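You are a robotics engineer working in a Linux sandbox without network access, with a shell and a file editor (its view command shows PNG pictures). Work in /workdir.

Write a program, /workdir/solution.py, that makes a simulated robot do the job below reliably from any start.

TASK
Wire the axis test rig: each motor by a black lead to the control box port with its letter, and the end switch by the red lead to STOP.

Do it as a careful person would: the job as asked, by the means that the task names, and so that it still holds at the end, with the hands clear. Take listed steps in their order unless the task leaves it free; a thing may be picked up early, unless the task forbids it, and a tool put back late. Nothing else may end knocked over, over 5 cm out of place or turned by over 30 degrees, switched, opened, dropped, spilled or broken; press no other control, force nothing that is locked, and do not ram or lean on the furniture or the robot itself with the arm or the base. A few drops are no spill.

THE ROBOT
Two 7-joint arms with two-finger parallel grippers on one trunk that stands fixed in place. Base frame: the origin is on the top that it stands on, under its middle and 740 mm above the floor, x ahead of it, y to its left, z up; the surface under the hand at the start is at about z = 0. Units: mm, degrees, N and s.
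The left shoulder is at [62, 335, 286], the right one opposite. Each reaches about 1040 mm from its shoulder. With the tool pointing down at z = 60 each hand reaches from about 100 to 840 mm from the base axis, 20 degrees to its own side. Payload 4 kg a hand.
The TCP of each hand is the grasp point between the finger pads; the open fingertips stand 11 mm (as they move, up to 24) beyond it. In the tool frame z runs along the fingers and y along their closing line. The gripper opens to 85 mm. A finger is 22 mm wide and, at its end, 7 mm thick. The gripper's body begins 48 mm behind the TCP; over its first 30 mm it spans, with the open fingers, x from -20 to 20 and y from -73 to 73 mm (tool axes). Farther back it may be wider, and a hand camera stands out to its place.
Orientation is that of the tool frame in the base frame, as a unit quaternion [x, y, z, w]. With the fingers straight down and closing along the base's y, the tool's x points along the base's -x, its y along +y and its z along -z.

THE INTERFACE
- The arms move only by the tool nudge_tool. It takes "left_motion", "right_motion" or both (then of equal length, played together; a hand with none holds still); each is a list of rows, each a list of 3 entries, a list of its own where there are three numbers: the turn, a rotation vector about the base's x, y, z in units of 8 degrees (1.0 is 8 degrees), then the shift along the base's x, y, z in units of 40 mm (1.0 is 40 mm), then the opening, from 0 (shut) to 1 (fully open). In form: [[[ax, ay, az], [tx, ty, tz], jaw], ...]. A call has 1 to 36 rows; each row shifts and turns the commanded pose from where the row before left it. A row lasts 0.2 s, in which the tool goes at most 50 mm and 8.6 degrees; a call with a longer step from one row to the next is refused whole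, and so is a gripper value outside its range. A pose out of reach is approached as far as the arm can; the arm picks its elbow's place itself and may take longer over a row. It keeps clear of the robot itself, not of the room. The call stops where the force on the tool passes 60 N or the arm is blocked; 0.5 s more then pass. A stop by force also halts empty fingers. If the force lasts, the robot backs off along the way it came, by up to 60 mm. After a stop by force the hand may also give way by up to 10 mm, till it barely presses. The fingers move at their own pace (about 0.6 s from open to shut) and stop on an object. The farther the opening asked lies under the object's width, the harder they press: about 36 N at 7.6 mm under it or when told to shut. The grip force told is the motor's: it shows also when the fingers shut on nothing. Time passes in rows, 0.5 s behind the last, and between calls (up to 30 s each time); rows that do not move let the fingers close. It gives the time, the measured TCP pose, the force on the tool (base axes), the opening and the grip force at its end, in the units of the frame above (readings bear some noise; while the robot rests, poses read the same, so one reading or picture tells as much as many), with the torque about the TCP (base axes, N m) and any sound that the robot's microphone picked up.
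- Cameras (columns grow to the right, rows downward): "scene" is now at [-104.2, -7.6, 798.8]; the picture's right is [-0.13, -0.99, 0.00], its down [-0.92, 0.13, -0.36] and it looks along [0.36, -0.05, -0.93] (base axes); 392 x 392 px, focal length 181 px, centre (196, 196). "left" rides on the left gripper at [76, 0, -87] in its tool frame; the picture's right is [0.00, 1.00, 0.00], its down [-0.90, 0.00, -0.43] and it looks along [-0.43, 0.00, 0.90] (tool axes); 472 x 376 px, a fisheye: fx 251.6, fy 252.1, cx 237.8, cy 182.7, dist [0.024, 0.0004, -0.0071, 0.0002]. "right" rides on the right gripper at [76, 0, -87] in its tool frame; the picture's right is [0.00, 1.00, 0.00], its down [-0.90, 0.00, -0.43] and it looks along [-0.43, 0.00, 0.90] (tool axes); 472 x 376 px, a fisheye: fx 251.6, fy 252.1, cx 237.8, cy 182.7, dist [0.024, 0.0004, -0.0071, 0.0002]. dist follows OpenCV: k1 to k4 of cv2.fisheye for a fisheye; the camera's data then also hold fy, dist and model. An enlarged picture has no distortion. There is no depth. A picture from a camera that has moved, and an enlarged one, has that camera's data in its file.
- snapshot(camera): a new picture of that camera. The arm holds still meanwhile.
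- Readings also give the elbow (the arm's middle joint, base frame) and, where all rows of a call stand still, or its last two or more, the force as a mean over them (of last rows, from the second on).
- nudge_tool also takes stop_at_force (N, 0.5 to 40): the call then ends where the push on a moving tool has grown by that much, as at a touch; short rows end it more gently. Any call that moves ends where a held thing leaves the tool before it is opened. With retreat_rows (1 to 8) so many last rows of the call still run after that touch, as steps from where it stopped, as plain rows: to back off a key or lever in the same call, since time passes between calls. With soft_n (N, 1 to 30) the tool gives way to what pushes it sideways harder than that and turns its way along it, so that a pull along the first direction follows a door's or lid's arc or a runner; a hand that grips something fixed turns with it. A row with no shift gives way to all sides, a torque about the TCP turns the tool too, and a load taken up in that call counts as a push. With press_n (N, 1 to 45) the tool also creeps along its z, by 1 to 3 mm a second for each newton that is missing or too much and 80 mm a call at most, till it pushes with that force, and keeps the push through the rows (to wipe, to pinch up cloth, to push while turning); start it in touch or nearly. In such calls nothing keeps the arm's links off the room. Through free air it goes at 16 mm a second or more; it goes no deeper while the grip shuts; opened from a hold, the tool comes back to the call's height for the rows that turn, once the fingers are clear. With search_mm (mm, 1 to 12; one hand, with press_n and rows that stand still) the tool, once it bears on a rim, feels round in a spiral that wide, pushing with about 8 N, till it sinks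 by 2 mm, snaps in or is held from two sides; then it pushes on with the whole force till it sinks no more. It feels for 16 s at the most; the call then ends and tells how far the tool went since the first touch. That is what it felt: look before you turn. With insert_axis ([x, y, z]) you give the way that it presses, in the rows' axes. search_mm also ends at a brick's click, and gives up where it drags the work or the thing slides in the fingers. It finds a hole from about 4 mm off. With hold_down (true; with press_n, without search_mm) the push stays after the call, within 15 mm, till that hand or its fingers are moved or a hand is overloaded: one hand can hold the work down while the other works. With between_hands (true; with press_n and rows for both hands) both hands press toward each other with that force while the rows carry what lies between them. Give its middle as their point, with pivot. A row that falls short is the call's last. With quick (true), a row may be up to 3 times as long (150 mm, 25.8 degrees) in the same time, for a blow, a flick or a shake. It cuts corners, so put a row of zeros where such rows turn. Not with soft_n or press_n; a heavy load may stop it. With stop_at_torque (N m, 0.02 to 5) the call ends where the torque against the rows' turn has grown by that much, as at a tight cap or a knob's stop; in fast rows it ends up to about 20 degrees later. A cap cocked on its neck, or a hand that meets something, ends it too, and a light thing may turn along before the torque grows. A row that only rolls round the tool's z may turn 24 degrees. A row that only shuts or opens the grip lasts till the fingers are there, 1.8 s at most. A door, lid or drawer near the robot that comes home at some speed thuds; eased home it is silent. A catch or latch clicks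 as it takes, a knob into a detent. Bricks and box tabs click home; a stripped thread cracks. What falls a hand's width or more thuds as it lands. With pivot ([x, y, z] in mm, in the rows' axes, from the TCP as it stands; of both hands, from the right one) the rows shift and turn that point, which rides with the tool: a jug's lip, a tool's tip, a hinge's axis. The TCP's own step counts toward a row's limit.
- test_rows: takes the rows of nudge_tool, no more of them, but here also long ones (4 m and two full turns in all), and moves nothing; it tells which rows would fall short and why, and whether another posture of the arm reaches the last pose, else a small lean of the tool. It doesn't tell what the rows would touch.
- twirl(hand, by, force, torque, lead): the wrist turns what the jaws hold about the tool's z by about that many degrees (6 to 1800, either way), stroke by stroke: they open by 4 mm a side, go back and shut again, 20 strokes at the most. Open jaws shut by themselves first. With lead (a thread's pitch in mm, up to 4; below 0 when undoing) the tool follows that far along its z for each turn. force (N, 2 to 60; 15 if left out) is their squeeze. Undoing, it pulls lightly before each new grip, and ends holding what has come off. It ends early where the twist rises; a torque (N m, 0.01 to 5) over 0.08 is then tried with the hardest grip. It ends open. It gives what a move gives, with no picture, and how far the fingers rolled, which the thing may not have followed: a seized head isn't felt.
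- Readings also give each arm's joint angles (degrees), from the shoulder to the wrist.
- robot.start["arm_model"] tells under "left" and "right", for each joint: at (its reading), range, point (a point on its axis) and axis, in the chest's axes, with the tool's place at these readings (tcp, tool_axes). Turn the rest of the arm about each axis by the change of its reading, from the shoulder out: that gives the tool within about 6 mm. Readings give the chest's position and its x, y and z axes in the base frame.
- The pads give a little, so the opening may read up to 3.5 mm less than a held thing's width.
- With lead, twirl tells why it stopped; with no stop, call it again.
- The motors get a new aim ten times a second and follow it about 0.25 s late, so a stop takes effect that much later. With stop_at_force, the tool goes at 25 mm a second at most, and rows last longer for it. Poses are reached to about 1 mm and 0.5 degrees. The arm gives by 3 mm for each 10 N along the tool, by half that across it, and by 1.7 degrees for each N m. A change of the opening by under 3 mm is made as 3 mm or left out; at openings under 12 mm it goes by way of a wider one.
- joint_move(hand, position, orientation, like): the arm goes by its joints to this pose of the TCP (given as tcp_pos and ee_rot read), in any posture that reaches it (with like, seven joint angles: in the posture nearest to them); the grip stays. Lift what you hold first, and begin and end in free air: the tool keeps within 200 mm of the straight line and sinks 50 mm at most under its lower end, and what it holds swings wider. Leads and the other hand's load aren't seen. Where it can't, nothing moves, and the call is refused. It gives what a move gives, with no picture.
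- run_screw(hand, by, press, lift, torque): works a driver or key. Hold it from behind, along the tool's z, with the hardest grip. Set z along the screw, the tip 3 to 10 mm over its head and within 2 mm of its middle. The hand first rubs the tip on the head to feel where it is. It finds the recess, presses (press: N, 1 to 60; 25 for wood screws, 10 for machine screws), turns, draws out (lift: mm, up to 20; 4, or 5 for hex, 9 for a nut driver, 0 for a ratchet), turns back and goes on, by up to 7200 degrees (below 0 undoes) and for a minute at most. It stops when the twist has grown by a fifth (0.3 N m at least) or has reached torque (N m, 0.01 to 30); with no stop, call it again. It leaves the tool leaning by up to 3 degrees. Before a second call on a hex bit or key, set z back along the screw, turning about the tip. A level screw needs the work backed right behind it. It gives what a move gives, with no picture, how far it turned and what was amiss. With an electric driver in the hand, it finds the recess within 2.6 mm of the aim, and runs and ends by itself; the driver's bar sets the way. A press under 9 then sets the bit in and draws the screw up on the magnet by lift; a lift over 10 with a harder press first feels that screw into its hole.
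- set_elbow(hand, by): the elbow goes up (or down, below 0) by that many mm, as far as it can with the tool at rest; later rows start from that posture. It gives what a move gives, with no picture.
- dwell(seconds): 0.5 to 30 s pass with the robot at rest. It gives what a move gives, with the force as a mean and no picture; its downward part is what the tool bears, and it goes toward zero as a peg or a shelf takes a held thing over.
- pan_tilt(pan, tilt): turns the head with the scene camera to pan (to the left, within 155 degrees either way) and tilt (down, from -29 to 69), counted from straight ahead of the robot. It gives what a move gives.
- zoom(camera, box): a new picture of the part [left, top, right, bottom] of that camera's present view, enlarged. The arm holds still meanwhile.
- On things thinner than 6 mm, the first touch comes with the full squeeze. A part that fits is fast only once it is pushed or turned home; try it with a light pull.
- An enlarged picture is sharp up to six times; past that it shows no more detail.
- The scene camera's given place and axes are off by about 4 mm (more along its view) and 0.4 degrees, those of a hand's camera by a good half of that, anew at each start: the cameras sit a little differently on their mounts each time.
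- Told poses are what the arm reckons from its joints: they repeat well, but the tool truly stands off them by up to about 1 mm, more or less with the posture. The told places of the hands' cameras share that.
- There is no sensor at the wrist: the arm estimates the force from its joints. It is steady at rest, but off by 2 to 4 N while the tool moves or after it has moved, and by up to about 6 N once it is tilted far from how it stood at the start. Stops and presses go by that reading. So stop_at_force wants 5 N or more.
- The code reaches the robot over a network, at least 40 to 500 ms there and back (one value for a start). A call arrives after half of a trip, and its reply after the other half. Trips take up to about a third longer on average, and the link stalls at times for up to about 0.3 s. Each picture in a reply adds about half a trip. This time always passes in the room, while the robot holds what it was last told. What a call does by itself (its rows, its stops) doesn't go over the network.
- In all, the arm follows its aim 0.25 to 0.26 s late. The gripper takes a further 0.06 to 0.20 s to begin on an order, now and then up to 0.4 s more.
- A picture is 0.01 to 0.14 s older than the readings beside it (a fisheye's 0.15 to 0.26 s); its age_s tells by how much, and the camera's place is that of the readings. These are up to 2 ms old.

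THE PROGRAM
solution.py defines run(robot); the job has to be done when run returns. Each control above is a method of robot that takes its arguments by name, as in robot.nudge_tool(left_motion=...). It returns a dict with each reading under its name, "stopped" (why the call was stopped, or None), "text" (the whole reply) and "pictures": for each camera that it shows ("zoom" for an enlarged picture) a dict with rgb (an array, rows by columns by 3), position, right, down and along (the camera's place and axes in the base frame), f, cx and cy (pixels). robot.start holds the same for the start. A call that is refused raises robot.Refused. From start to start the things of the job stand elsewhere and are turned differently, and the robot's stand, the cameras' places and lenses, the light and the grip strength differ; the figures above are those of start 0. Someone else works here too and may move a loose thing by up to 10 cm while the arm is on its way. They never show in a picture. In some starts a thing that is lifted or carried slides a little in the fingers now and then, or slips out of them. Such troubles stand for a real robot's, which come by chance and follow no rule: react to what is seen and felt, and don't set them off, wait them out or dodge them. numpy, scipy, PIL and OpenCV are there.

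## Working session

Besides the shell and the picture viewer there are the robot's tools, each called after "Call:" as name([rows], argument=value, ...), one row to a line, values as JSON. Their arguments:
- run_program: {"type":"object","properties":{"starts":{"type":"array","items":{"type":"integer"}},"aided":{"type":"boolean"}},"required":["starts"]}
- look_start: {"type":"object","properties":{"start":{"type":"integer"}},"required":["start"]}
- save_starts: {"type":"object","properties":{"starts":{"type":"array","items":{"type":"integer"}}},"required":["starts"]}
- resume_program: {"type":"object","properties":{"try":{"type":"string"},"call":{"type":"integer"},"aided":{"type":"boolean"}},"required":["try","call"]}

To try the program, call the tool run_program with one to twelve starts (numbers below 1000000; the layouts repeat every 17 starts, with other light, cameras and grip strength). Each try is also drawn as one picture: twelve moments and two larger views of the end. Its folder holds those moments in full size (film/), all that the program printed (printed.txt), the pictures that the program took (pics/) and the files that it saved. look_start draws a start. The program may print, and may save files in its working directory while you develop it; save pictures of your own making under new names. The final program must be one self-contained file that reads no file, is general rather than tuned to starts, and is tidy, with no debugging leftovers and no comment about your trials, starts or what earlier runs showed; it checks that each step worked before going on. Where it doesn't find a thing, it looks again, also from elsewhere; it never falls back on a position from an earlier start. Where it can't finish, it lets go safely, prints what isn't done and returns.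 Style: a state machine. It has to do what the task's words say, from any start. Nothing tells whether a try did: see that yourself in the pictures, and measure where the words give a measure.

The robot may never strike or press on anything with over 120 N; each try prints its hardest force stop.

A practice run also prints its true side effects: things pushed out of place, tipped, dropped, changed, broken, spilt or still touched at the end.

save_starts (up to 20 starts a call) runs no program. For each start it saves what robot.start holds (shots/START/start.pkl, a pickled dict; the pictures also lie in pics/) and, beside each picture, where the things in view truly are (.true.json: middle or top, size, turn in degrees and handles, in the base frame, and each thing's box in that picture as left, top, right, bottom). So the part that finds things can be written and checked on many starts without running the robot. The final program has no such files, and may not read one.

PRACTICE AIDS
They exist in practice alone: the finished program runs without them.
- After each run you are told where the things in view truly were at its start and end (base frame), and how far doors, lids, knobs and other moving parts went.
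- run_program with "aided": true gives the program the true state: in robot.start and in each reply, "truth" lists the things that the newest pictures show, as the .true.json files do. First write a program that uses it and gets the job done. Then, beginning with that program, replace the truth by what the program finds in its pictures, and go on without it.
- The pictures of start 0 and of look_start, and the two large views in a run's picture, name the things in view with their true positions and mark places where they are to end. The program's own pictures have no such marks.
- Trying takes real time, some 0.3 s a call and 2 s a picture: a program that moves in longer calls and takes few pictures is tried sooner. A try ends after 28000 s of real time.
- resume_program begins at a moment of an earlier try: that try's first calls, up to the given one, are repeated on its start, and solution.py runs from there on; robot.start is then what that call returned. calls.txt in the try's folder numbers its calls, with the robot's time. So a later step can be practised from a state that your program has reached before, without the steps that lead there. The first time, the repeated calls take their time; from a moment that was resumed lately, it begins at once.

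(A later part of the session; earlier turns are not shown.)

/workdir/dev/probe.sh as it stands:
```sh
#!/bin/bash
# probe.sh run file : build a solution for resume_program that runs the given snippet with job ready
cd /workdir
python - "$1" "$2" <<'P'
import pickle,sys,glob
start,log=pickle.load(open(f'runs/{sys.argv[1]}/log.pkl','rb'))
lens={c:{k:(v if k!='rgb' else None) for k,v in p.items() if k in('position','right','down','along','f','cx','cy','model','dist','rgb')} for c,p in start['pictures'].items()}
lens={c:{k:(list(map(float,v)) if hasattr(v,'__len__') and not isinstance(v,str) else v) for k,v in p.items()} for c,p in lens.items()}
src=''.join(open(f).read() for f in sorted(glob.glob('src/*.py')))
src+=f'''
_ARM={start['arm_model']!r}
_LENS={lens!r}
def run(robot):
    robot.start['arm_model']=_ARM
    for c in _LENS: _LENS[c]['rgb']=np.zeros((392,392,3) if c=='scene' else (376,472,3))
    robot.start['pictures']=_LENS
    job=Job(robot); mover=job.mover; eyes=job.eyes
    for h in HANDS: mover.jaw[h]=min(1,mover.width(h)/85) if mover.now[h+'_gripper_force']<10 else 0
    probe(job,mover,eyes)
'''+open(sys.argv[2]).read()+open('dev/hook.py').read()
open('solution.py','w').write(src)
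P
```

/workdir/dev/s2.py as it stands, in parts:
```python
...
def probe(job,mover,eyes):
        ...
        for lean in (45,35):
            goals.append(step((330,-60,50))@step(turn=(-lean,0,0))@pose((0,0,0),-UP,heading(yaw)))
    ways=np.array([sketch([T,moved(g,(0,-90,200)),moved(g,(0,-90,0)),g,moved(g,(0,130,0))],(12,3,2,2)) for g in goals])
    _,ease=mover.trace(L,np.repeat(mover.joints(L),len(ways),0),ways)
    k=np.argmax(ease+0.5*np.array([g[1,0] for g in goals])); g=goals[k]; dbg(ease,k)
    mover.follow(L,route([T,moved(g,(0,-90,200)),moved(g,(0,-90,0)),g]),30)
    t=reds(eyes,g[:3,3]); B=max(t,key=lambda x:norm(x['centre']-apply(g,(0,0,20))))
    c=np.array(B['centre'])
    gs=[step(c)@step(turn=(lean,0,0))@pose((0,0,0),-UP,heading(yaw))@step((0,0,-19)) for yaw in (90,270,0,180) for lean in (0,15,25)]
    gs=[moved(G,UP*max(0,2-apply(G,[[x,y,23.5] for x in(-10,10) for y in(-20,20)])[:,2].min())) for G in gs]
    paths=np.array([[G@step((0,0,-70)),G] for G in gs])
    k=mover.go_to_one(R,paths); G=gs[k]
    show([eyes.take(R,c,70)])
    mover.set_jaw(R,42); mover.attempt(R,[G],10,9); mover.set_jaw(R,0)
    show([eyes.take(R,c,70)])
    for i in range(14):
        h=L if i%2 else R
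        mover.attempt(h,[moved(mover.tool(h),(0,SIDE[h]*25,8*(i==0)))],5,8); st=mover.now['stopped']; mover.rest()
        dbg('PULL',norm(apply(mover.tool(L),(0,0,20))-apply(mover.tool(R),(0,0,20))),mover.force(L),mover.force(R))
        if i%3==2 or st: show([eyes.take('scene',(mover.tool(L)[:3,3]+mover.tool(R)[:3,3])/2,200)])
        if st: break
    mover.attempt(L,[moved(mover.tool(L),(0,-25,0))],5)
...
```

```bash
cd /workdir; cat src/70_job.py
```

```text
# ---------------------------------------------------------------- the job

MOST_SETBACKS = 8
PUSHES = (25, 35, 45)  # N, tried in turn until a plug snaps home
ON_RIM = 5.5  # a lightly pressed plug that stands higher than this has not found its slot
# How far a plug may have shifted and turned in the fingers since it was last seen.
UNMOVED, NUDGED, SLID = (0.3, 0.3, 0.3, 0.5, 0.5, 0.5), (2.5, 1.5, 2.5, 3, 8, 3), (8, 2, 8, 4, 40, 8)


class Job:
    """The state machine: each state is a method that returns the next one."""

    def __init__(self, robot):
        self.robot = robot
        self.mover = Mover(robot)
        self.eyes = Eyes(robot, self.mover)
        self.rig = self.table = self.planner = None
        self.pairs = []  # ports with the sockets that they are to be wired to
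        self.target = self.anchor = None  # the socket to fill, and where the lead's other end is seated
        self.loose = []  # the plugs of the target's colour that lie about
        self.strangers = []  # those that lay there before the lead in work was laid out
        self.landing = None  # where that lead's free plug was laid
        self.searched = False
        self.pick = self.grip = self.seat = None
        self.shunned = []  # places where picking went wrong, and with which hand
        self.misses = self.setbacks = 0
        self.chance = np.random.default_rng(0)

    def run(self):
        state = self.find_rig
        while state:
            dbg("STATE", state.__name__)
            try:
                state = state()
            except (Setback, self.robot.Refused) as why:
                print(f"{state.__name__}: {why}")
                self.setbacks += 1
                state = self.recover if self.setbacks <= MOST_SETBACKS + 2 else None
        undone = sum(not socket.filled for pair in self.pairs for socket in pair)
        print("All leads are wired." if self.pairs and not undone else
              f"Not done: {undone} plugs are not in their sockets." if self.pairs else
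              "Not done: the rig and its letters could not be made out.")

    # -- looking

    def from_head(self):
        return [self.eyes.take("scene", tile, 240) for tile in TILES]

    def overview(self):
        for hand in HANDS:
            self.mover.park(hand)
        return self.from_head()

    def look_from(self, hand, target, radius, distance, yaw, lean):
        """A hand's picture of a place, from as near to that direction as the arm can get; or None."""
        changes = np.array(list(itertools.product((0, 50), (0, -25, 25), (0, -15, 15), (0, -15, 15))))
        poses = np.array([view_pose(target, *(change + [distance, yaw, lean, 0])) for change in changes])
        try:
            self.mover.go_to_one(hand, poses[:, None], -np.abs(changes) @ (1 / np.array([200, 100, 50, 60])))
        except Setback:
            return None
        return self.eyes.take(hand, target, radius)

    def closer_overview(self):
        """Pictures of the table by the hands, which see behind what hides things from the head."""
        pictures = []
        for hand, spots in (("left", TILES[1:3] + TILES[5:]), ("right", TILES[:1] + TILES[3:5])):
            for spot in spots:
                spot = spot * [1, 0.7, 1] + [60, 0, 0]
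                pictures.append(self.look_from(hand, spot, 260, 400, 50 * self.setbacks, 15))
            self.mover.park(hand)
        return [picture for picture in pictures if picture]

    def all_round(self, middle, distance):
        """Pictures of the rig by the head and by both hands."""
        pictures = [self.eyes.take("scene", middle, 170)]
        for hand in HANDS:
            for yaw, lean in ((90, 20), (0, -5), (270, 20), (180, 0)):
                pictures.append(self.look_from(hand, middle, 150, distance, yaw + 10 * self.setbacks, lean))
            self.mover.park(hand)
        return [picture for picture in pictures if picture]

    def find_rig(self):
        """Finds the rig, measures its sockets from all round and reads the letters."""
        for look in (self.overview, self.closer_overview):
            T, red_port = find_box(look())
            if T is not None:
                break
        else:
            raise Setback("the control box is not to be seen")
        rig = Rig(T, red_port)
        self.mover.things = [rig.body]
        pictures = self.all_round(apply(T, (0, 0, 55)), 330 if self.rig else 230)
        if self.rig:
            self.rig.pose = T
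            self.rig.calibrate(pictures, {}, 12)
            return self.look_over
        if not (rig.calibrate(pictures, self.eyes.fixes, 18) and rig.find_parts(pictures)
                and rig.calibrate(pictures, self.eyes.fixes, 4)):
            raise Setback("the rig's sockets are not all to be seen")
        self.pairs = rig.pairs(pictures)
        if not self.pairs:
            raise Setback("the letters are not legible")
        self.rig = rig
        dbg("RIG", rig.pose[:3, 3], [(a.spot, b.spot) for a, b in self.pairs], self.eyes.fixes)
        return self.survey

    def survey(self):
        """Makes sure that the rig stands where it stood."""
        pictures = self.overview()
        T, _ = find_box(pictures)
        dbg("BOX", T is not None and ((T - self.rig.pose)[:2, 3], turn_between(T, self.rig.pose)[2]))
        show([self.eyes.take("scene", apply(self.rig.pose, (0, 60, 50)), 230)])
        if T is not None and not self.rig.stands_at(T):
            return self.find_rig
        return self.look_over(pictures)

    def look_over(self, pictures=None):
        """Looks over the table and chooses the next socket."""
        pictures = pictures or self.overview()
        self.mover.things = [self.rig.body]
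        self.table = Table(pictures, self.rig, self.mover)
        open_pairs = [pair for pair in self.pairs if not all(socket.filled for socket in pair)]
        if not open_pairs:
            return self.inspect
        pair = max(open_pairs, key=lambda pair: any(socket.filled for socket in pair))
        self.target, other = sorted(pair, key=lambda socket: socket.filled)
        self.anchor = apply(self.rig.at(other), (BODY + BOOT + 10) * UP) if other.filled else None
        socket = self.rig.at(self.target)
        drops = [(0, None)] if other.filled else self.table.drops(socket)
        self.planner = Planner(self.mover, socket, self.anchor, drops)
        self.loose, self.searched = self.table.plugs(self.target.colour), False
        dbg("TARGET", self.target.spot, drops)
        return self.choose

    def search(self):
        """Looks for the plugs again, from close by."""
        self.loose = Table(self.closer_overview(), self.rig, self.mover).plugs(self.target.colour)
        self.searched = True
        return self.choose

    def inspect(self):
        """Looks whether every plug is still in its socket."""
        show(self.all_round(apply(self.rig.pose, (0, 0, 55)), 330))
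        return None

    # -- picking

    def candidates(self):
        """The loose plugs that would do for the target."""
        dbg("PLUGS", [(p.middle[:2].round().tolist(), round(float(p.score), 2)) for p in self.loose])
        if self.anchor is None:
            count = sum(socket.colour == self.target.colour and not socket.filled
                        for pair in self.pairs for socket in pair)
            return self.loose[:count + len(self.shunned)]
        new = [plug for plug in self.loose
               if norm(plug.middle - self.anchor) < 330 and not any(map(plug.lies_like, self.strangers))]
        return sorted(new, key=lambda plug: norm(plug.middle - self.landing) - 200 * plug.score)[:1]

    def tries(self, plug, hands=HANDS):
        """How often picking has gone wrong where this plug lies."""
        return sum(norm(plug.middle - place) < 20 and hand in hands for place, hand in self.shunned)

    def plan_pick(self, hand, plug, by_front, tries):
        """After a failure the fingers stay over the cords; after several the plug is first laid elsewhere."""
        if by_front and tries % 5 > 2:
            return None
        return self.planner.pick(hand, plug, by_front, (1.3, 4.5)[tries % 2])

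    def choose(self):
        """Chooses a plug, a hand and a grasp."""
        plugs = self.candidates()
        for by_front in (True, False):
            picks = [self.plan_pick(hand, set_down(plug, plug.middle + UP), by_front, self.tries(plug))
                     for plug in plugs for hand in HANDS]
            picks = [pick for pick in picks if pick]
            if picks:
                self.pick = max(picks, key=lambda pick: (
                    pick.worth + 4 * pick.plug.score - self.table.crowding(pick.plug)
                    - self.tries(pick.plug) - self.tries(pick.plug, [pick.hand]) / 2))
                dbg("PICK", self.pick.hand, self.pick.plug.middle, self.pick.worth, by_front)
                return self.measure
        if not self.searched:
            return self.search
        raise Setback(f"no {self.target.colour} plug is to be had")

    def measure(self):
        """Looks at the chosen plug from two sides and plans the grasp anew."""
        mover, hand, plug = self.mover, self.pick.hand, self.pick.plug
        tries = self.tries(plug)
        self.shunned.append((plug.middle, hand))
        over = pick_path(self.pick.grasp, self.anchor)[0]
        mover.reach(hand, over, self.pick.posture)
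        pictures = [self.eyes.take(hand, plug.middle, 60)]
        shifts = np.array([100 * heading(a) + rise * UP for a in range(0, 360, 30) for rise in (20, 60)])
        sides = np.array([blend(over, moved(over, shift), 3) for shift in shifts])
        _, ease = mover.trace(hand, np.repeat(mover.joints(hand), len(sides), 0), sides)
        sight = unit((sides[:, -1] @ CAMERA_IN_TOOL)[:, :3, 3] - plug.middle)
        worth = np.minimum(ease, 0.4) + sight[:, 2] - 2 * sight @ unit(pictures[0].eye - plug.middle)
        worth += np.abs(shifts @ over[:3, 1]) / 500 - np.maximum(shifts @ over[:3, 0], 0) / 100
        worth += 0.3 * tries * self.chance.random(len(sides)) - 2 * (box_distance(*self.rig.body, sides[:, -1, :3, 3] * [1, 1, 0]) < 20)
        mover.attempt(hand, sides[np.argmax(worth + 9 * (ease > 0))])
        pictures.append(self.eyes.take(hand, plug.middle, 60))
        mover.follow(hand, [over])
        first = spot_plug(pictures[0], plug)
        second = first and spot_plug(pictures[1], first)
        if not second:
            show(pictures)
            raise Setback("the plug is not where it was seen")
        plug = measure_plug(pictures, [first, second])
        dbg("FIT lying", plug.score, plug.pose[:3].T.ravel()); show(pictures, plug)
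        if plug.score < 0.55:
            raise Setback("the plug's outline is unclear")
        self.pick = (self.pick.by_front and self.plan_pick(hand, plug, True, tries)
                     or self.plan_pick(hand, plug, False, tries))
        if not self.pick:
            raise Setback("the plug lies awkwardly for this hand")
        return self.pick_up

    def pick_up(self):
        mover, hand, plug = self.mover, self.pick.hand, self.pick.plug
        path = pick_path(self.pick.grasp, self.anchor)
        mover.reach(hand, path[0], self.pick.posture)
        if not mover.in_reach(hand, route(path)):
            raise Setback("the arm can't get down to the plug")
        pictures = [self.eyes.take(hand, plug.middle, 40)]
        fresh = fit_plug(pictures, plug.colour, plug.pose, (0.5, 3, 3, 1, 1, 1), 5)
        dbg("FIT again", fresh.score, fresh.middle - plug.middle)
        if fresh.score < 0.5:
            raise Setback("the plug has been moved")
        grasp = moved(self.pick.grasp, (fresh.middle - plug.middle) * [1, 1, 0])
        grip = lying_grip(hand, fresh, grasp)
        mover.set_jaw(hand, opening_for(fresh, grasp))
        mover.follow(hand, [grasp @ step((0, 0, -18))], 10, GUARD)
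        if not mover.attempt(hand, [grasp], 5, GUARD) and norm((mover.tool(hand) - grasp)[:3, 3]) > 2.5:
            raise Setback("the fingers came down on something")
        mover.set_jaw(hand, 0)
        grip.roll = 90 * (mover.width(hand) < (WIDE[plug.colour] + THICK) / 2 + 0.3)
        if not -1.2 < mover.width(hand) - grip.width < (1.6 if self.pick.by_front else 5):
            raise Setback(f"the fingers closed to {mover.width(hand)} mm, not on the plug alone")
        self.grip = grip
        mover.follow(hand, path[2:], 25, GUARD)
        self.check_grip()
        return self.present if self.pick.by_front else self.lay_down

    def check_grip(self):
        if self.mover.width(self.grip.hand) < THICK - 2.5:
            self.grip = None
            raise Setback("the plug slipped out of the fingers")

    def lay_down(self):
        """Lays the held plug on a free part of the table."""
        mover, hand = self.mover, self.grip.hand
        options = self.table.lay_corners(self.grip, mover.tool(hand), self.anchor)
        paths = np.array([sketch(corners, (12, 2, 3, 1)) for _, corners in options])
        _, ease = mover.trace(hand, np.repeat(mover.joints(hand), len(paths), 0), paths)
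        worth = ease + [worth for worth, _ in options] + cord_worth(paths, self.grip.frame, self.anchor)
        for k in np.argsort(-worth + 99 * (ease <= 0))[:min(5, np.sum(ease > 0))]:
            corners = options[k][1]
            if mover.in_reach(hand, route(corners)):
                mover.follow(hand, route(corners[:-1]), 30, GUARD)
                mover.attempt(hand, corners[-1:], 5, 7)
                self.landing = (corners[-1] @ self.grip.frame)[:3, 3]
                self.grip = None
                self.let_go(hand)
                return self.survey
        raise Setback("there is no place to lay the plug")

    def let_go(self, hand, way=step((0, 0, -60))):
        """Opens the fingers a little and draws them back."""
        mover = self.mover
        mover.set_jaw(hand, max(mover.width(hand), 28))
        ways = [way] + [step((x, y, -40)) for x in (0, 25, -20) for y in (0, -4, 4)]
        mover.attempt(hand, [mover.freest(hand, mover.tool(hand) @ np.array(ways))], 10, GUARD)

    # -- handing over

    def present(self):
        """Holds the plug out and brings the other hand behind it."""
        mover, giver, taker = self.mover, self.grip.hand, OTHER[self.grip.hand]
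        for _, _, way, posture in self.planner.meetings(self.grip, mover.joints(giver), mover.tool(giver)[None]):
            if mover.in_reach(giver, np.concatenate([way, way[-1:] @ RETREAT])):
                mover.follow(giver, way, 30, GUARD)
                self.check_grip()
                mover.set_jaw(taker, 38)
                mover.reach(taker, way[-1] @ self.grip.frame @ TAKEN @ BACKED, posture)
                return self.hand_over
        raise Setback("the hands can't meet")

    def see_held(self, *cameras):
        """Measures how the plug sits in the fingers, as the first camera has it.

        One camera alone tells less than two did, so then the old pose stands while it fits nearly as well."""
        self.mover.rest()
        self.check_grip()
        grip = self.grip
        tool = self.mover.tool(grip.hand)
        pictures = [self.eyes.take(camera, apply(tool @ grip.frame, (0, 0, -6)), 35) for camera in cameras]
        fits = [fit_held(pictures, grip.colour, grip.roll, tool @ grip.frame, spread)
                for spread in (UNMOVED, NUDGED, SLID)]
        scores = np.array([score for _, score in fits]) + (0.13 * (len(cameras) == 1), 0.02, 0)
        frame, score = fits[scores.argmax()]
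        change = inv(tool @ grip.frame) @ frame
        dbg("FIT held", cameras, (100 * scores).round(), change[:3, 3], turn_between(np.eye(4), change)); show_held(pictures, grip, frame, score)
        if score < 0.42:
            raise Setback("the plug is not to be made out in the fingers")
        grip.frame = inv(tool) @ frame

    def hand_over(self):
        mover, grip = self.mover, self.grip
        giver, taker = grip.hand, OTHER[grip.hand]
        self.see_held(taker, giver)
        covered = -apply(inv(grip.frame), [(-11, 0, FINGERTIP), (-11, 0, FINGERTIP - 16)])[:, 2].min()
        pitch = grip.frame[2, 2]
        dbg("COVERED", covered, pitch)
        if not (2 < covered < 11.5 and -0.6 < pitch < 0.5):
            raise Setback("the plug has slid too far in the fingers")
        tool = mover.tool(giver)
        held = tool @ grip.frame
        axis = held[:3, 2] - max(pitch - 0.17, 0) * tool[:3, 2]
        tips = apply(held, (0, 0, -covered - 2.5))
        take = pose(tips, axis, np.cross(tool[:3, 1], axis)) @ step((0, 0, -FINGERTIP))
        mover.follow(taker, [take @ BACKED, take @ step((0, 0, -15))], 20, GUARD)
        mover.follow(taker, [take], 5, GUARD)
        mover.set_jaw(taker, 0)
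        if abs(mover.width(taker) - mover.width(giver)) > 1.5:
            raise Setback(f"the fingers closed to {mover.width(taker)} mm, not on the plug alone")
        frame = inv(take) @ held
        aslant = pose((0, 0, 0), heading(0) - 0.9 * UP, UP)
        resting = moved(aslant, UP * (4 - apply(aslant @ frame, (0, 0, TONGUE))[2]))
        self.grip = Grip(taker, grip.colour, frame, grip.roll, resting)
        self.let_go(giver, RETREAT)
        self.see_held(taker, giver)
        self.let_go(giver)
        mover.park(giver)
        return self.carry

    # -- plugging in

    def carry(self):
        mover, hand = self.mover, self.grip.hand
        if self.anchor is None:
            self.strangers = self.loose + Table(self.from_head(), self.rig, mover).plugs(self.grip.colour)
        for way in self.planner.carries(hand, mover.tool(hand), self.grip.plug)[:6]:
            if mover.in_reach(hand, np.concatenate([way, moved(way[-1:], -HOVER * UP)])):
                mover.follow(hand, way, 25, GUARD)
                if self.anchor is None:
                    self.landing = way[np.argmin(np.abs(way[:, 2, 3] - TOUCH)), :3, 3] * [1, 1, 0]
                self.misses = 0
                return self.aim_plug
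        raise Setback("the arm can't take the plug to the socket")

    def aim_plug(self):
        """Lines the plug up with the slot, as the hand's own camera sees both."""
        hand = self.grip.hand
        self.see_held(hand)
        socket = self.rig.at(self.target)
        picture = self.eyes.take(hand, socket[:3, 3], 40)
        pixel = find_slot(picture, socket, self.target.colour, 11)
        dbg("SLOTSCORE", slot_scores(picture, socket, self.target.colour, (2, 2))[0].max())
        if pixel is not None:
            ray = picture.ray(pixel)
            found = picture.eye + ray * (socket[2, 3] - picture.eye[2]) / ray[2]
            dbg("SLOT", found - socket[:3, 3])
            socket[:3, 3] = found
        else:
            show([picture])
        hover = min(hover_poses(socket, self.grip.plug), key=lambda T: norm(turn_between(T, self.mover.tool(hand))))
        self.seat = moved(hover, -HOVER * UP)
        return self.insert

    def press(self, force, **options):
        """Presses the held plug down; gives how high it then stands over its seat."""
        hand = self.grip.hand
        self.mover.send(hand, [[[0, 0, 0], [0, 0, 0], 0]] * 10, press_n=force, insert_axis=[0, 0, -1], **options)
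        dbg("PUSH", force, options, (inv(self.seat) @ self.mover.tool(hand))[:3, 3], "snap" in self.mover.now["text"])
        return self.mover.tool(hand)[2, 3] - self.seat[2, 3]

    def insert(self):
        """Feels the plug into the slot and presses harder and harder until it snaps home."""
        mover, hand = self.mover, self.grip.hand
        start = moved(self.seat, (TONGUE + 4) * UP)
        mover.follow(hand, [start], 10, GUARD)
        mover.settle(hand, start)
        mover.rest()
        idle, snaps = mover.force(hand)[2], mover.snaps
        dbg("START", (inv(self.seat) @ mover.tool(hand))[:3, 3], turn_between(self.seat, mover.tool(hand)))
        mover.attempt(hand, [self.seat], 5, 6)
        dbg("TOUCH", (inv(self.seat) @ mover.tool(hand))[:3, 3])
        height = self.press(12)
        if mover.snaps == snaps and height > ON_RIM:
            height = self.press(20, search_mm=3.5)
        for push in PUSHES:
            if mover.snaps > snaps or (height > ON_RIM - 1 and push > PUSHES[0]):
                break
            height = self.press(push)
        for _ in range(4):
            load = mover.force(hand)[2] - idle
            if load > 5:
                mover.send(hand, [[[0, 0, 0], [0, 0, 0.3 * load / 40], 0]])
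        if mover.snaps > snaps:
            return self.release
        if not mover.attempt(hand, [moved(self.seat, HOVER * UP)], 2.5, GUARD) and height < 2.5:
            mover.attempt(hand, [moved(self.seat, height * UP)], 2.5)
            return self.release
        self.misses += 1
        if self.misses > 2:
            raise Setback("the plug does not go in")
        return self.aim_plug

    def release(self):
        """Lets go of the seated plug and slips the hand sideways out of the cord's arch."""
        mover, hand = self.mover, self.grip.hand
        self.target.filled, self.grip = True, None
        self.shunned.clear()
        mover.set_jaw(hand, 28)
        aside = mover.tool(hand) @ step((28, 0, -18))
        away = 0 if self.anchor is None else 35 * unit((aside[:3, 3] - self.anchor) * [1, 1, 0])
        mover.attempt(hand, [aside, moved(aside @ step((35, 0, -25)), away)], 4, 7)
        self.withdraw(hand)
        return self.survey

    def withdraw(self, hand):
        """Raises a hand; where a cord holds it back, it sinks a little and turns out of the loop."""
        mover = self.mover
        for turn, lean in ((80, 0), (0, 35), (-140, 0), (0, -35), (140, 0), (80, 0)):
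            if mover.back_off(hand, 6):
                return
            dbg("SNAG", mover.force(hand))
            low = moved(mover.tool(hand), -30 * UP)
            side = 1 if self.anchor is None else -np.sign(apply(inv(low), self.anchor)[1])
            mover.attempt(hand, [low], 10)
            mover.attempt(hand, [low @ step(turn=(side * lean, 0, side * turn))], 10, 7)
            mover.attempt(hand, [mover.tool(hand) @ step((40, 0, 0))], 10, 7)
        raise Setback(f"the {hand} hand is caught in a cord")

    def recover(self):
        """Gets the hands free after a setback; a plug that is still held is laid down."""
        mover = self.mover
        if self.grip and mover.width(self.grip.hand) < THICK - 2.5:
            self.grip = None
        for hand in HANDS:
            if not (self.grip and self.grip.hand == hand):
                if mover.jaw[hand] < 1:
                    self.let_go(hand)
                self.withdraw(hand)
                mover.park(hand)
        if self.grip:
            return self.lay_down
        if self.setbacks > MOST_SETBACKS:
            return None
        return self.survey if self.rig else self.find_rig


def run(robot):
    Job(robot).run()
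```

```bash
cd /workdir; cat runs/018_start1/debug.txt; ls runs/018_start1; cat dev/dn.py dev/st.sh dev/mont.py dev/dv.sh
```

```text
  #1 zoom scene
TRUE [([159.0, -7.0, 390.0], 148.0, 89), ([151.0, 10.0, 302.0], -7.0, 58)]
[[ -0.4  -0.9  -0.  154. ]
 [ -0.9   0.4   0.  -22.2]
 [ -0.    0.   -1.  410.5]
 [  0.    0.    0.    1. ]]
[ 0.2  0.3 -1.   0.3  0.2  0.3 -0.  -0.   0.2  0.2  0.2  0.3  0.2  0.3  0.2  0.3  0.2  0.3  0.2  0.3  0.2  0.3  0.2  0.3] 5
  #2 nudge l  t763.1 p[329.8, -60.3, 49.7] F[-1.8, 0.6, 1.3] w13.3 q[5, 52, -48, 125, -40, -10, -52] 
  #3 dwell r  t764.1 p[380.2, -499.8, 341.7] F[0.4, -0.4, -0.4] w85.3 q[-3, 7, 29, 93, -4, 80, -102] 
  #4 zoom scene
TRUE [([321.0, -83.0, 41.0], -91.0, 60), ([340.0, -149.0, 11.0], -171.0, 62)]
  #5 test right every row is in reach
  #6 nudge r  t767.5 p[339.4, -148.5, 100.4] F[0.0, -0.9, -0.4] w85.3 q[31, 23, -2, 124, 2, 33, -124] 
  #7 test right every row is in reach
  #8 dwell r  t768.6 p[339.7, -148.9, 100.6] F[0.1, -0.8, -0.4] w85.3 q[31, 23, -2, 124, 2, 33, -124] 
  #9 zoom right
  #10 nudge r  t770.4 p[339.7, -148.9, 100.5] F[0.1, -0.9, -0.4] w42.0 q[31, 23, -2, 124, 2, 33, -124] 
  #11 nudge r {'stop_at_force': 9} t773.8 p[340.1, -148.7, 30.0] F[0.3, -0.9, 1.3] w41.5 q[32, 34, -1, 128, 2, 19, -124] 
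  #12 nudge r  t774.9 p[341.7, -146.5, 34.8] F[0.5, 1.7, 11.5] w0.0 q[32, 33, -1, 127, 2, 20, -124] 
  #13 dwell r  t776.0 p[341.7, -146.5, 34.8] F[0.4, 1.6, 11.5] w0.0 q[32, 33, -1, 127, 2, 20, -124] 
  #14 zoom right
  #15 nudge r {'stop_at_force': 8} t777.2 p[340.8, -152.6, 35.0] F[-0.3, -1.0, 0.8] w0.0 q[31, 33, -1, 128, 2, 20, -123] ['stopped in row 3 (right hand): the force on the tool changed by as muc']
  #16 dwell r  t778.3 p[340.8, -152.1, 35.2] F[-0.6, -0.7, 0.6] w0.0 q[31, 33, -1, 128, 2, 20, -123] 
PULL 83.3393683131557 [-2.2  0.   1.7] [-0.6 -0.7  0.6]
  #17 zoom scene
  #18 nudge l  t779.9 p[330.1, -85.1, 50.0] F[-1.9, 0.7, 1.7] w12.8 q[10, 52, -46, 122, -42, -9, -52] 
  #19 nudge r  t781.1 p[340.9, -152.2, 35.2] F[0.0, -0.5, 0.4] w42.0 q[31, 33, -1, 128, 2, 20, -123] 
  #20 nudge r  t782.5 p[341.4, -152.6, 115.7] F[0.4, -0.1, -1.2] w42.0 q[31, 21, -1, 123, 0, 36, -122] 
  #21 test right every row is in reach
  #22 nudge r  t787.0 p[379.7, -499.2, 338.9] F[0.7, -0.6, -1.4] w42.0 q[-2, 7, 30, 94, -4, 80, -147] 
  #23 nudge r  t789.0 p[379.4, -499.3, 339.9] F[0.2, -0.3, -1.5] w85.3 q[-2, 7, 30, 94, -4, 80, -147] 
  #24 dwell r  t790.0 p[379.8, -499.9, 339.9] F[0.4, -0.9, -1.3] w85.3 q[-2, 7, 30, 94, -4, 80, -147] 
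  #25 zoom scene
TRUE [([321.0, -108.0, 41.0], -91.0, 60), ([342.0, -154.0, 11.0], -173.0, 63)]
  #26 zoom scene
  #27 nudge l  t793.8 p[329.5, -144.4, 410.0] F[-1.6, 0.6, 1.0] w12.8 q[39, 13, -10, 84, -24, 58, -101] 
  #28 dwell r  t794.8 p[379.8, -499.9, 339.9] F[0.5, -0.8, -1.4] w85.3 q[-2, 7, 30, 94, -4, 80, -147] 
  #29 zoom scene
TRUE [([322.0, -167.0, 400.0], -91.0, 60), ([327.0, -186.0, 325.0], 178.0, 56)]
  #30 zoom scene
>> cpu 0.3 calls 30
calls.txt
debug.txt
film
film.png
fits.pkl
log.pkl
pics
printed.txt
solution.py
v000_9.jpg
v001_14.jpg
v002_17.jpg
v003_26.jpg
v004_30.jpg
# dn.py run first last : debug views whose call number lies in the range
import sys,re,subprocess,glob,cv2,numpy as np
run,a,b=sys.argv[1],int(sys.argv[2]),int(sys.argv[3]); cols=int(sys.argv[4]) if len(sys.argv)>4 else 6
fs=sorted(glob.glob(f'/workdir/runs/{run}/v*.jpg'))
fs=[f for f in fs if '_' in f.split('/')[-1] and a<=int(f.split('_')[-1][:-4])<=b] if '_' in fs[0].split('/')[-1] else fs[a:b]
subprocess.run(['python','/workdir/dev/mont.py','/workdir/dev/a.png',str(cols),'1']+fs)
#!/bin/bash
# states of a run with call numbers
awk '/^  #/{n=substr($1,2)} /^STATE/{printf "%s:%s ",n,$2} /^>>/{printf "[%s] ",substr($0,4,60)} END{print ""}' /workdir/runs/$1/debug.txt | sed 's/hand_over/ho/g; s/survey/sv/g; s/[0-9]*:choose //g; s/[0-9]*:recover //g; s/aim_plug/aim/g; s/measure/me/g; s/pick_up/pu/g; s/present/pr/g; s/insert/in/g; s/release/rel/g'
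import sys, cv2, numpy as np
out=sys.argv[1]; cols=int(sys.argv[2]); sc=float(sys.argv[3]); fs=sys.argv[4:]
ims=[cv2.imread(f) for f in fs]
ims=[cv2.resize(i,None,fx=sc,fy=sc,interpolation=cv2.INTER_CUBIC if sc>=1 else cv2.INTER_AREA) for i in ims]
H=max(i.shape[0] for i in ims); W=max(i.shape[1] for i in ims)
R=(len(ims)+cols-1)//cols
M=np.zeros((R*H,cols*W,3),np.uint8)
for k,(i,f) in enumerate(zip(ims,fs)):
    if f[-3:]=='png': cv2.putText(i,f.split('/')[-1][:-4],(3,14),0,0.5,(0,255,255),1)
    M[k//cols*H:k//cols*H+i.shape[0],k%cols*W:k%cols*W+i.shape[1]]=i
cv2.imwrite(out,M)
#!/bin/bash
# dv.sh run [first] [last] : montage of debug views
cd /workdir; f=(runs/$1/v*.jpg); a=${2:-0}; n=${3:-42}; python dev/mont.py dev/a.png 7 1 "${f[@]:$a:$n}"
```

```bash
cd /workdir; python dev/mont.py dev/a.png 3 1.8 runs/018_start1/v*.jpg; cat runs/018_start1/printed.txt | head -20
```

```text
cpu 0.3 calls 30
```

View /workdir/dev/a.png

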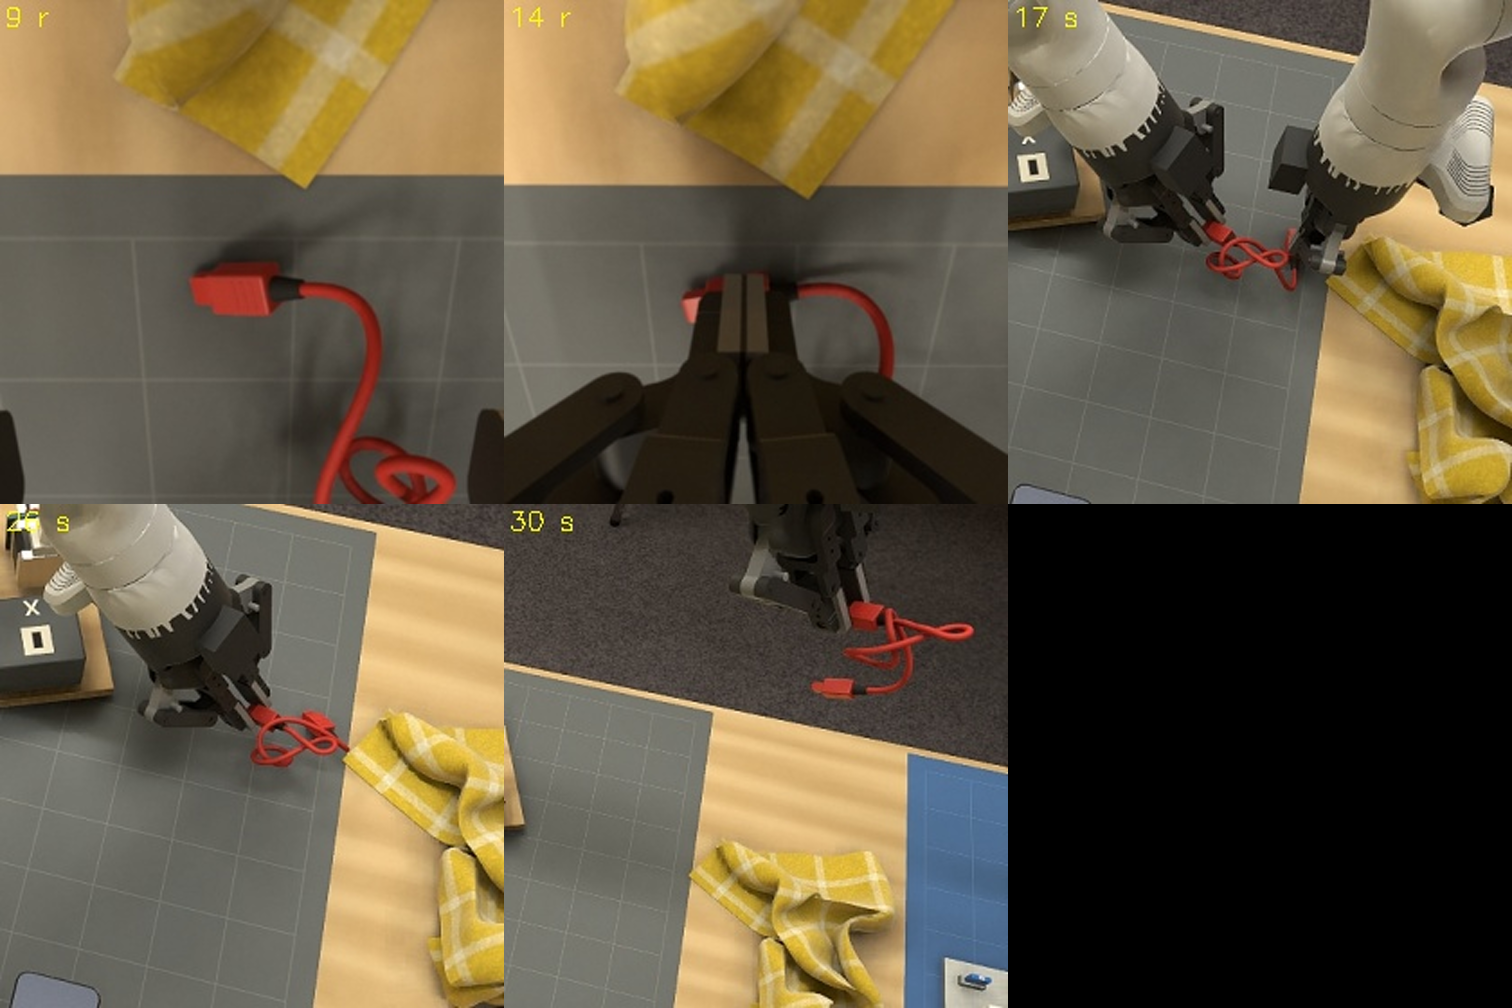

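```bash
cd /workdir; ls runs/018_start1/pics; cat dev/v8.py; ls shots | head -40
```

```text
427_zoom.json
427_zoom.png
430_zoom.json
430_zoom.png
435_zoom.json
435_zoom.png
441_zoom.json
441_zoom.png
444_zoom.json
444_zoom.png
452_zoom.json
452_zoom.png
453_zoom.json
453_zoom.png
456_zoom.json
456_zoom.png
457_zoom.json
457_zoom.png
exec(open('/workdir/dev/data.py').read())
ims=[]
for run in sys.argv[1:]:
    start,pics,fixes=load(run)
    v=TopView(pics[:6],np.array([240.,100,5]),(350,400),1.2)
    ims.append(np.sqrt(np.rot90(v.rgb)[:,::-1]/255)*255)
    print(run,[(t['centre']) for t in start['truth'] if t['name'].endswith('lead')])
save('dev/a.png',tile(ims,3))
0
1
10
11
12
13
14
15
16
2
3
4
5
6
7
8
9
```

```bash
cd /workdir; python dev/mont.py dev/a.png 2 1.9 runs/018_start1/pics/{435,441,453,456}_zoom.png; cat dev/data.py
```

```text
import pickle, glob, time, sys
exec(''.join(open(f).read() for f in sorted(glob.glob('/workdir/src/*.py'))))
np.set_printoptions(precision=2,suppress=True,linewidth=200)
class FakeMover(Mover):
    def __init__(s, now): s.now=now
def load(run):
    start,log=pickle.load(open(f'/workdir/runs/{run}/log.pkl','rb'))
    fixes={c:np.eye(4) for c in('scene','left','right')}
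    pics=[]; now=start
    for n,(name,k,r) in enumerate(log,1):
        if isinstance(r,str): continue
        if 'left_tcp_pos' in r: now=r
        if name=='zoom':
            m=FakeMover(now); p=Picture(k['camera'],r['pictures']['zoom'],fixes,m); p.raw=r['pictures']['zoom']
            p.n=n; p.truth=r.get('truth'); p.m=m; p.box=k['box']
            pics.append(p)
    return start,pics,fixes
def save(path,img,sc=1):
    img=np.clip(img,0,255).astype(np.uint8)
    if img.ndim==3: img=img[...,::-1]
    cv2.imwrite(path,cv2.resize(img,None,fx=sc,fy=sc,interpolation=cv2.INTER_CUBIC) if sc!=1 else img)
def tile(ims,cols):
    ims=[i if i.ndim==3 else np.dstack([i]*3) for i in ims]
    H=max(i.shape[0] for i in ims)+2; W=max(i.shape[1] for i in ims)+2
    M=np.zeros(((len(ims)+cols-1)//cols*H,cols*W,3),np.float32)
    for k,i in enumerate(ims): M[k//cols*H:k//cols*H+i.shape[0],k%cols*W:k%cols*W+i.shape[1]]=i
    return M
def overlay(p,plug,sc=1):
    im=np.clip(p.rgb,0,255).astype(np.uint8).copy()
    pts,n=outline(p,plug.pose,plug.colour)
    for u in p.project(pts): cv2.circle(im,tuple(np.round(u*16).astype(int)),20,(0,255,0),-1,cv2.LINE_AA,4)
    a=p.project(apply(plug.pose,[[0,0,-29],[0,0,8]]))
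    for u in a: cv2.circle(im,tuple(np.round(u*16).astype(int)),40,(0,120,255),-1,cv2.LINE_AA,4)
    c=p.project(plug.middle); r=int(p.f*26/norm(plug.middle-p.eye))
    im=cv2.resize(cv2.getRectSubPix(im,(2*r,2*r),tuple(map(float,c))),(int(200*sc),)*2,interpolation=cv2.INTER_AREA)
    cv2.putText(im,f'{p.n} {plug.score:.2f}',(2,12),0,.45,(255,255,0),1)
    return im
def load_fits(run,name='fit_held'):
    out=[]
    for nm,n,ps,args,res,truth in pickle.load(open(f'/workdir/runs/{run}/fits.pkl','rb')):
        if nm!=name: continue
        pics=[]
        for d in ps:
            p=Picture.__new__(Picture); p.camera=d['camera']; p.fixes={p.camera:np.eye(4)}; p.rgb=d['rgb'].astype(np.float32); p.told=d['pose']; p.f=d['f']; p.middle=d['middle']; p.fingers=d['fingers']; p.n=n; pics.append(p)
        out.append((n,pics,args,Plug(*res),truth))
    return out
def true_plug(truth,plug):
    c=apply(plug.pose,(0,0,-10.5)); ts=[t for t in truth if t['name'].endswith('plug')]
    return min(ts,key=lambda t:norm(t['centre']-c)) if ts else None
def wire(p,colour,roll,T,size=270,label=''):
    c=p.project(apply(T,(0,0,-9))); r=p.f*19/norm(apply(T,(0,0,-9))-p.eye); s=size/2/r
    M=np.array([[s,0,size/2-s*c[0]],[0,s,size/2-s*c[1]]])
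    im=cv2.warpAffine((np.sqrt(np.clip(p.rgb,0,255)/255)*255).astype(np.uint8),M,(size,size),flags=cv2.INTER_CUBIC)
    sh=HeldShape(colour,roll); spots,along,out,radius,weight,side=sh.lines
    eye=apply(inv(T),p.eye); normal=unit(np.cross(along,spots-eye))
    points=spots+radius*normal*np.clip((normal*out).sum(-1,keepdims=True),-1,1)
    points[...,2:]+=0.5*(norm(out,axis=1,keepdims=True)==1)*np.sign(eye[...,2:]-spots[:,2:])
    hid=np.any([hidden_by(*so,eye,spots+(radius+.15)*out) for so in sh.solids],axis=0)
    for u in p.project(apply(T,points[~hid])): cv2.circle(im,tuple(np.round((M@np.r_[u,1])*16).astype(int)),18,(0,255,0),-1,cv2.LINE_AA,4)
    cv2.putText(im,label,(2,12),0,.45,(255,255,0),1)
    return im
def calibrated(run):
    start,pics,fixes=load(run)
    T,k=find_box(pics[:6]); rig=Rig(T,k); P=[pics[6]]
    for p in pics[7:]:
        if p.camera=='scene': break
        P.append(p)
    ok=rig.calibrate(P,fixes,18) and rig.find_parts(P) and rig.calibrate(P,fixes,4)
    return start,pics,fixes,rig,ok
```

View /workdir/dev/a.png

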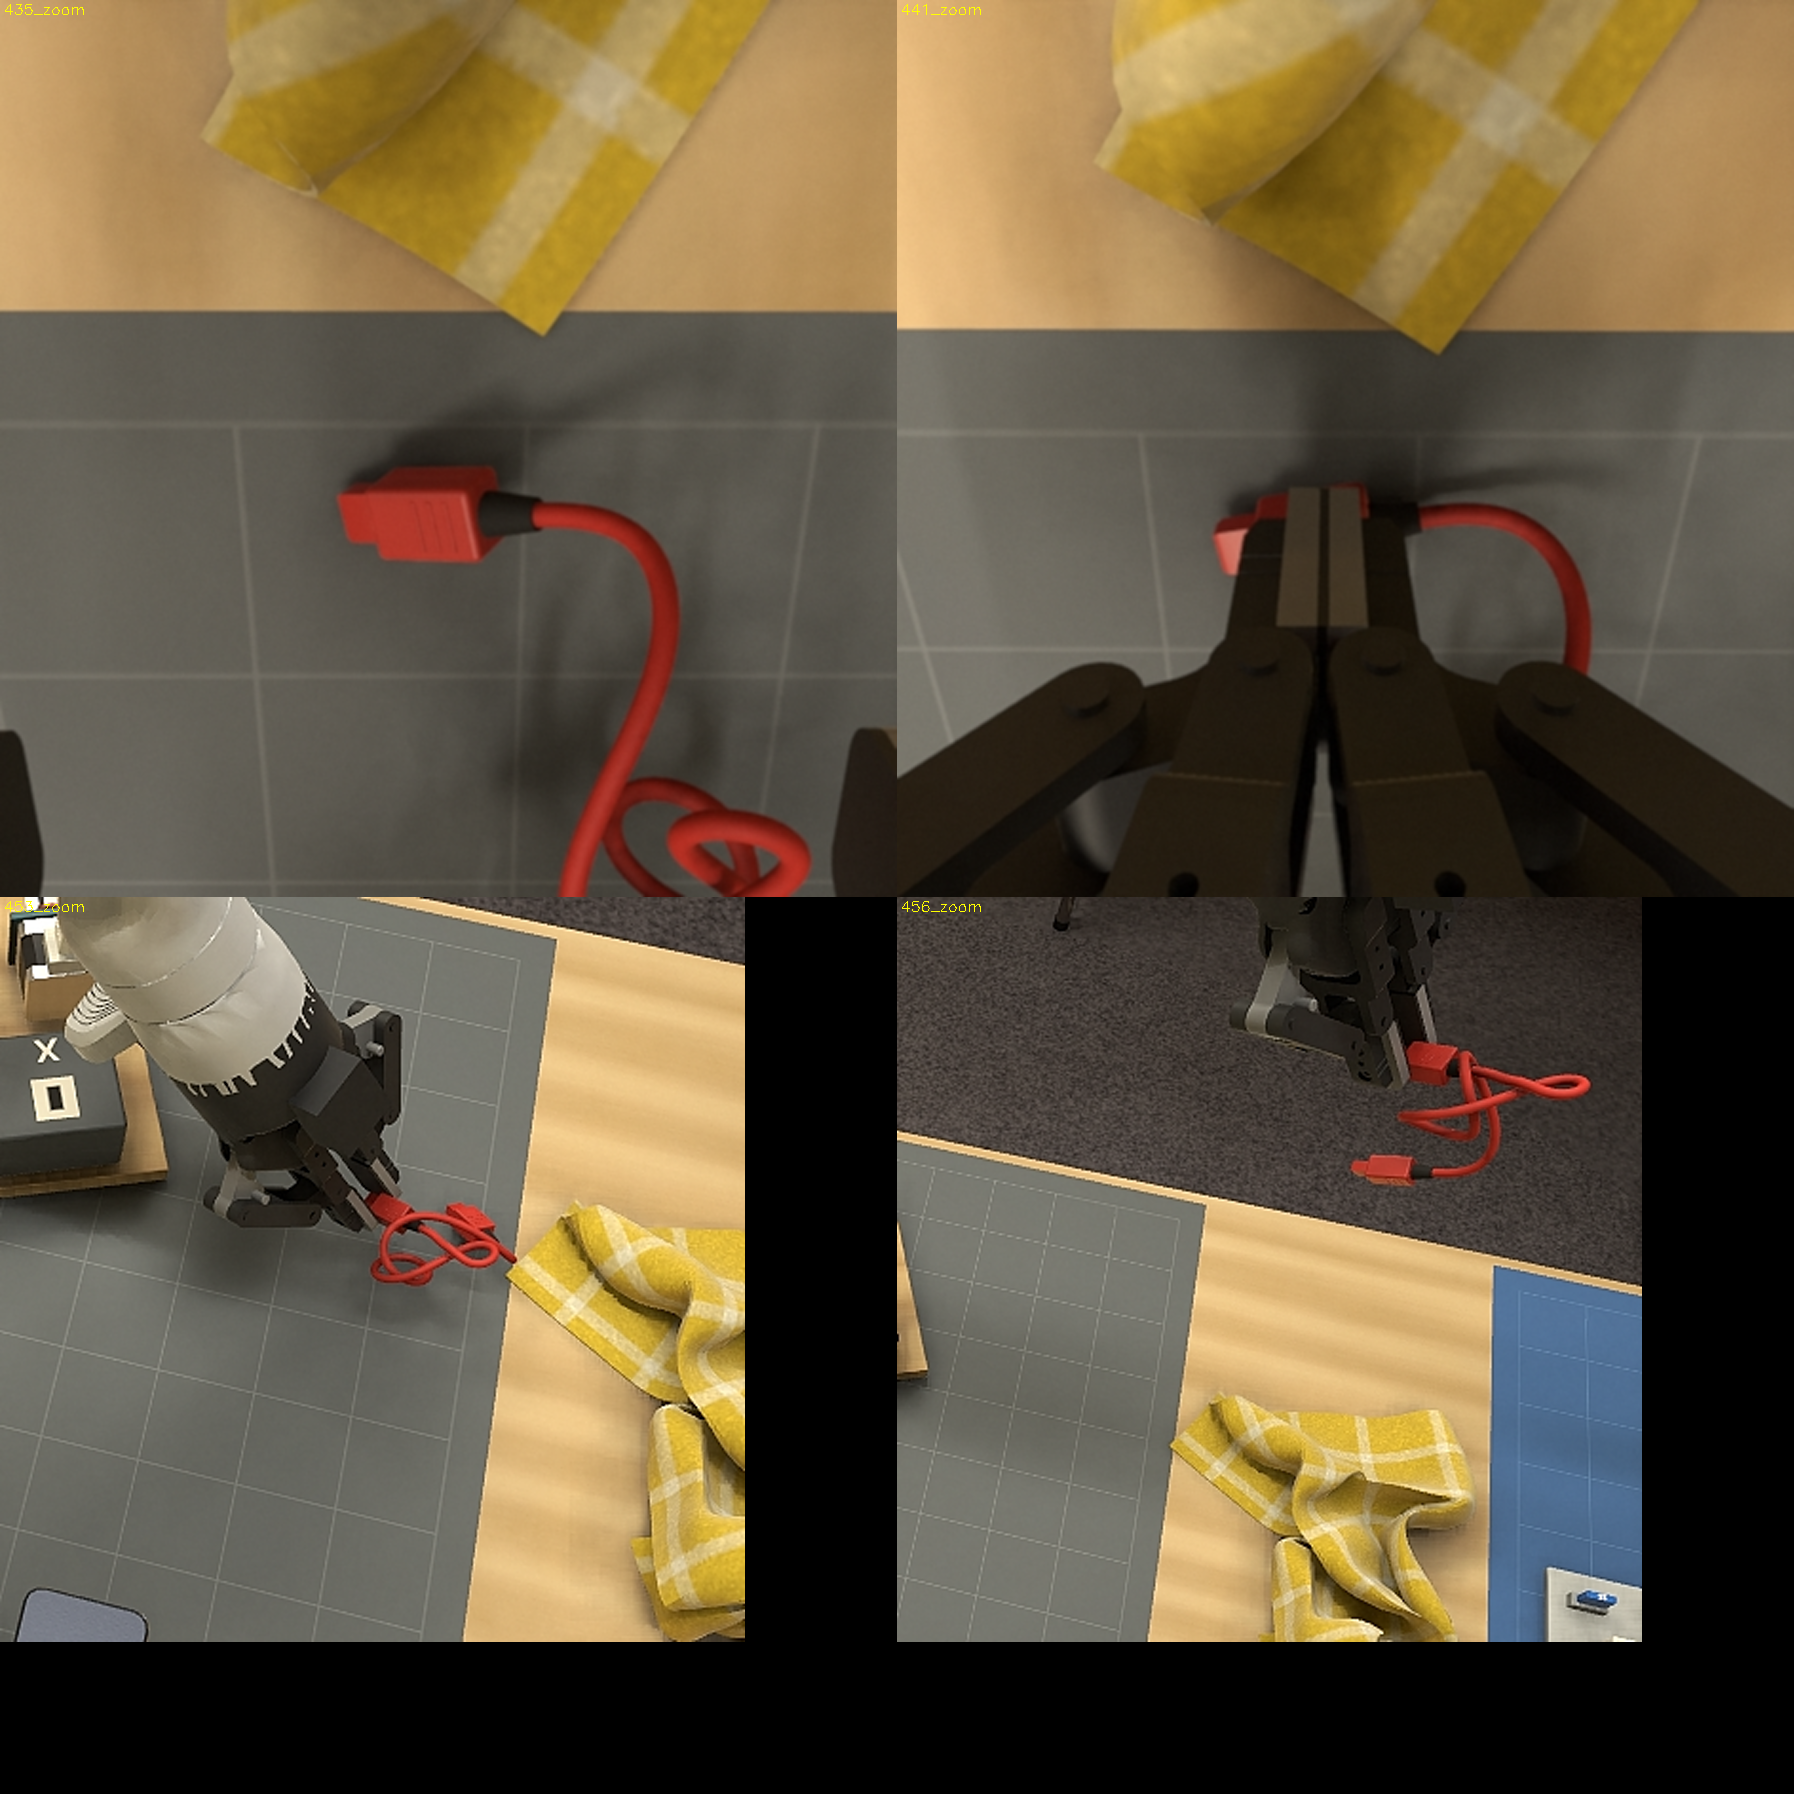

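```bash
cd /workdir; sed -i 's/for yaw in (90,270,0,180) for lean in (0,15,25)/for yaw in (B["yaw"],B["yaw"]+180) for lean in (0,15,25)/; s/mover.set_jaw(R,42); mover.attempt(R,\[G\],10,9)/mover.set_jaw(R,28); mover.attempt(R,[G],10,9)/' dev/s2.py; dev/probe.sh 017_start1 dev/s2.py; python -c "import solution"
```

```text
(no output)
```

Call:
resume_program(try="017_start1", call=384, aided=true)

```text
start 1: the program ran to its end; ended at 814 s after 46 calls; force stops 0; side effects: rig lead stop a is still touched; picture: runs/019_start1/film.png
truly, at the start (base frame, mm): black motor lead middle [49.0, 176.0, 17.0]; motor plug middle [77.0, 83.0, 6.0], turned -123.0 degrees; motor plug middle [38.0, 86.0, 6.0], turned 117.0 degrees; black motor lead middle [-31.0, 189.0, 17.0]; motor plug middle [-9.0, 95.0, 6.0], turned 10.0 degrees; black motor lead middle [475.0, 512.0, 5.0]; motor plug middle [385.0, 477.0, 6.0], turned 145.0 degrees; motor plug middle [377.0, 515.0, 6.0], turned 149.0 degrees; red switch lead middle [173.0, 21.0, 11.0]; switch plug middle [156.0, -6.0, 6.0], turned 68.0 degrees; switch plug middle [118.0, 8.0, 6.0], turned 57.0 degrees; axis test rig middle [364.0, 182.0, 34.0], turned 112.0 degrees; orange t-shirt middle [256.0, 693.0, 30.0], its own corners (two of the hem, then the upper outer ends) [[235.0, 616.0, 2.0], [284.0, 682.0, 5.0], [341.0, 681.0, 1.0], [166.0, 638.0, 1.0]], the middle of its top edge [280.0, 791.0, 9.0], 18% lying open
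truly, at the end (base frame, mm): black motor lead middle [381.0, 143.0, 131.0]; motor plug middle [313.0, 129.0, 67.0], turned 112.0 degrees; motor plug middle [422.0, 88.0, 79.0], turned 112.0 degrees; black motor lead middle [-31.0, 189.0, 17.0]; motor plug middle [-9.0, 95.0, 6.0], turned 10.0 degrees; motor plug middle [-49.0, 95.0, 6.0], turned -62.0 degrees; black motor lead middle [338.0, 251.0, 94.0]; motor plug middle [368.0, 222.0, 79.0], turned 111.0 degrees; red switch lead middle [291.0, -141.0, 344.0]; switch plug middle [318.0, -86.0, 402.0], turned -91.0 degrees; switch plug middle [300.0, -160.0, 226.0], turned 25.0 degrees; red fuse middle [272.0, -518.0, 16.0], turned 90.0 degrees; blue fuse middle [272.0, -466.0, 16.0], turned 90.0 degrees; memory stick middle [232.0, -466.0, 28.0], turned 90.0 degrees; grey relay middle [232.0, -518.0, 23.0], turned 90.0 degrees; green terminal plug middle [188.0, -518.0, 18.0], turned 90.0 degrees
cpu 0.3 calls 46
```

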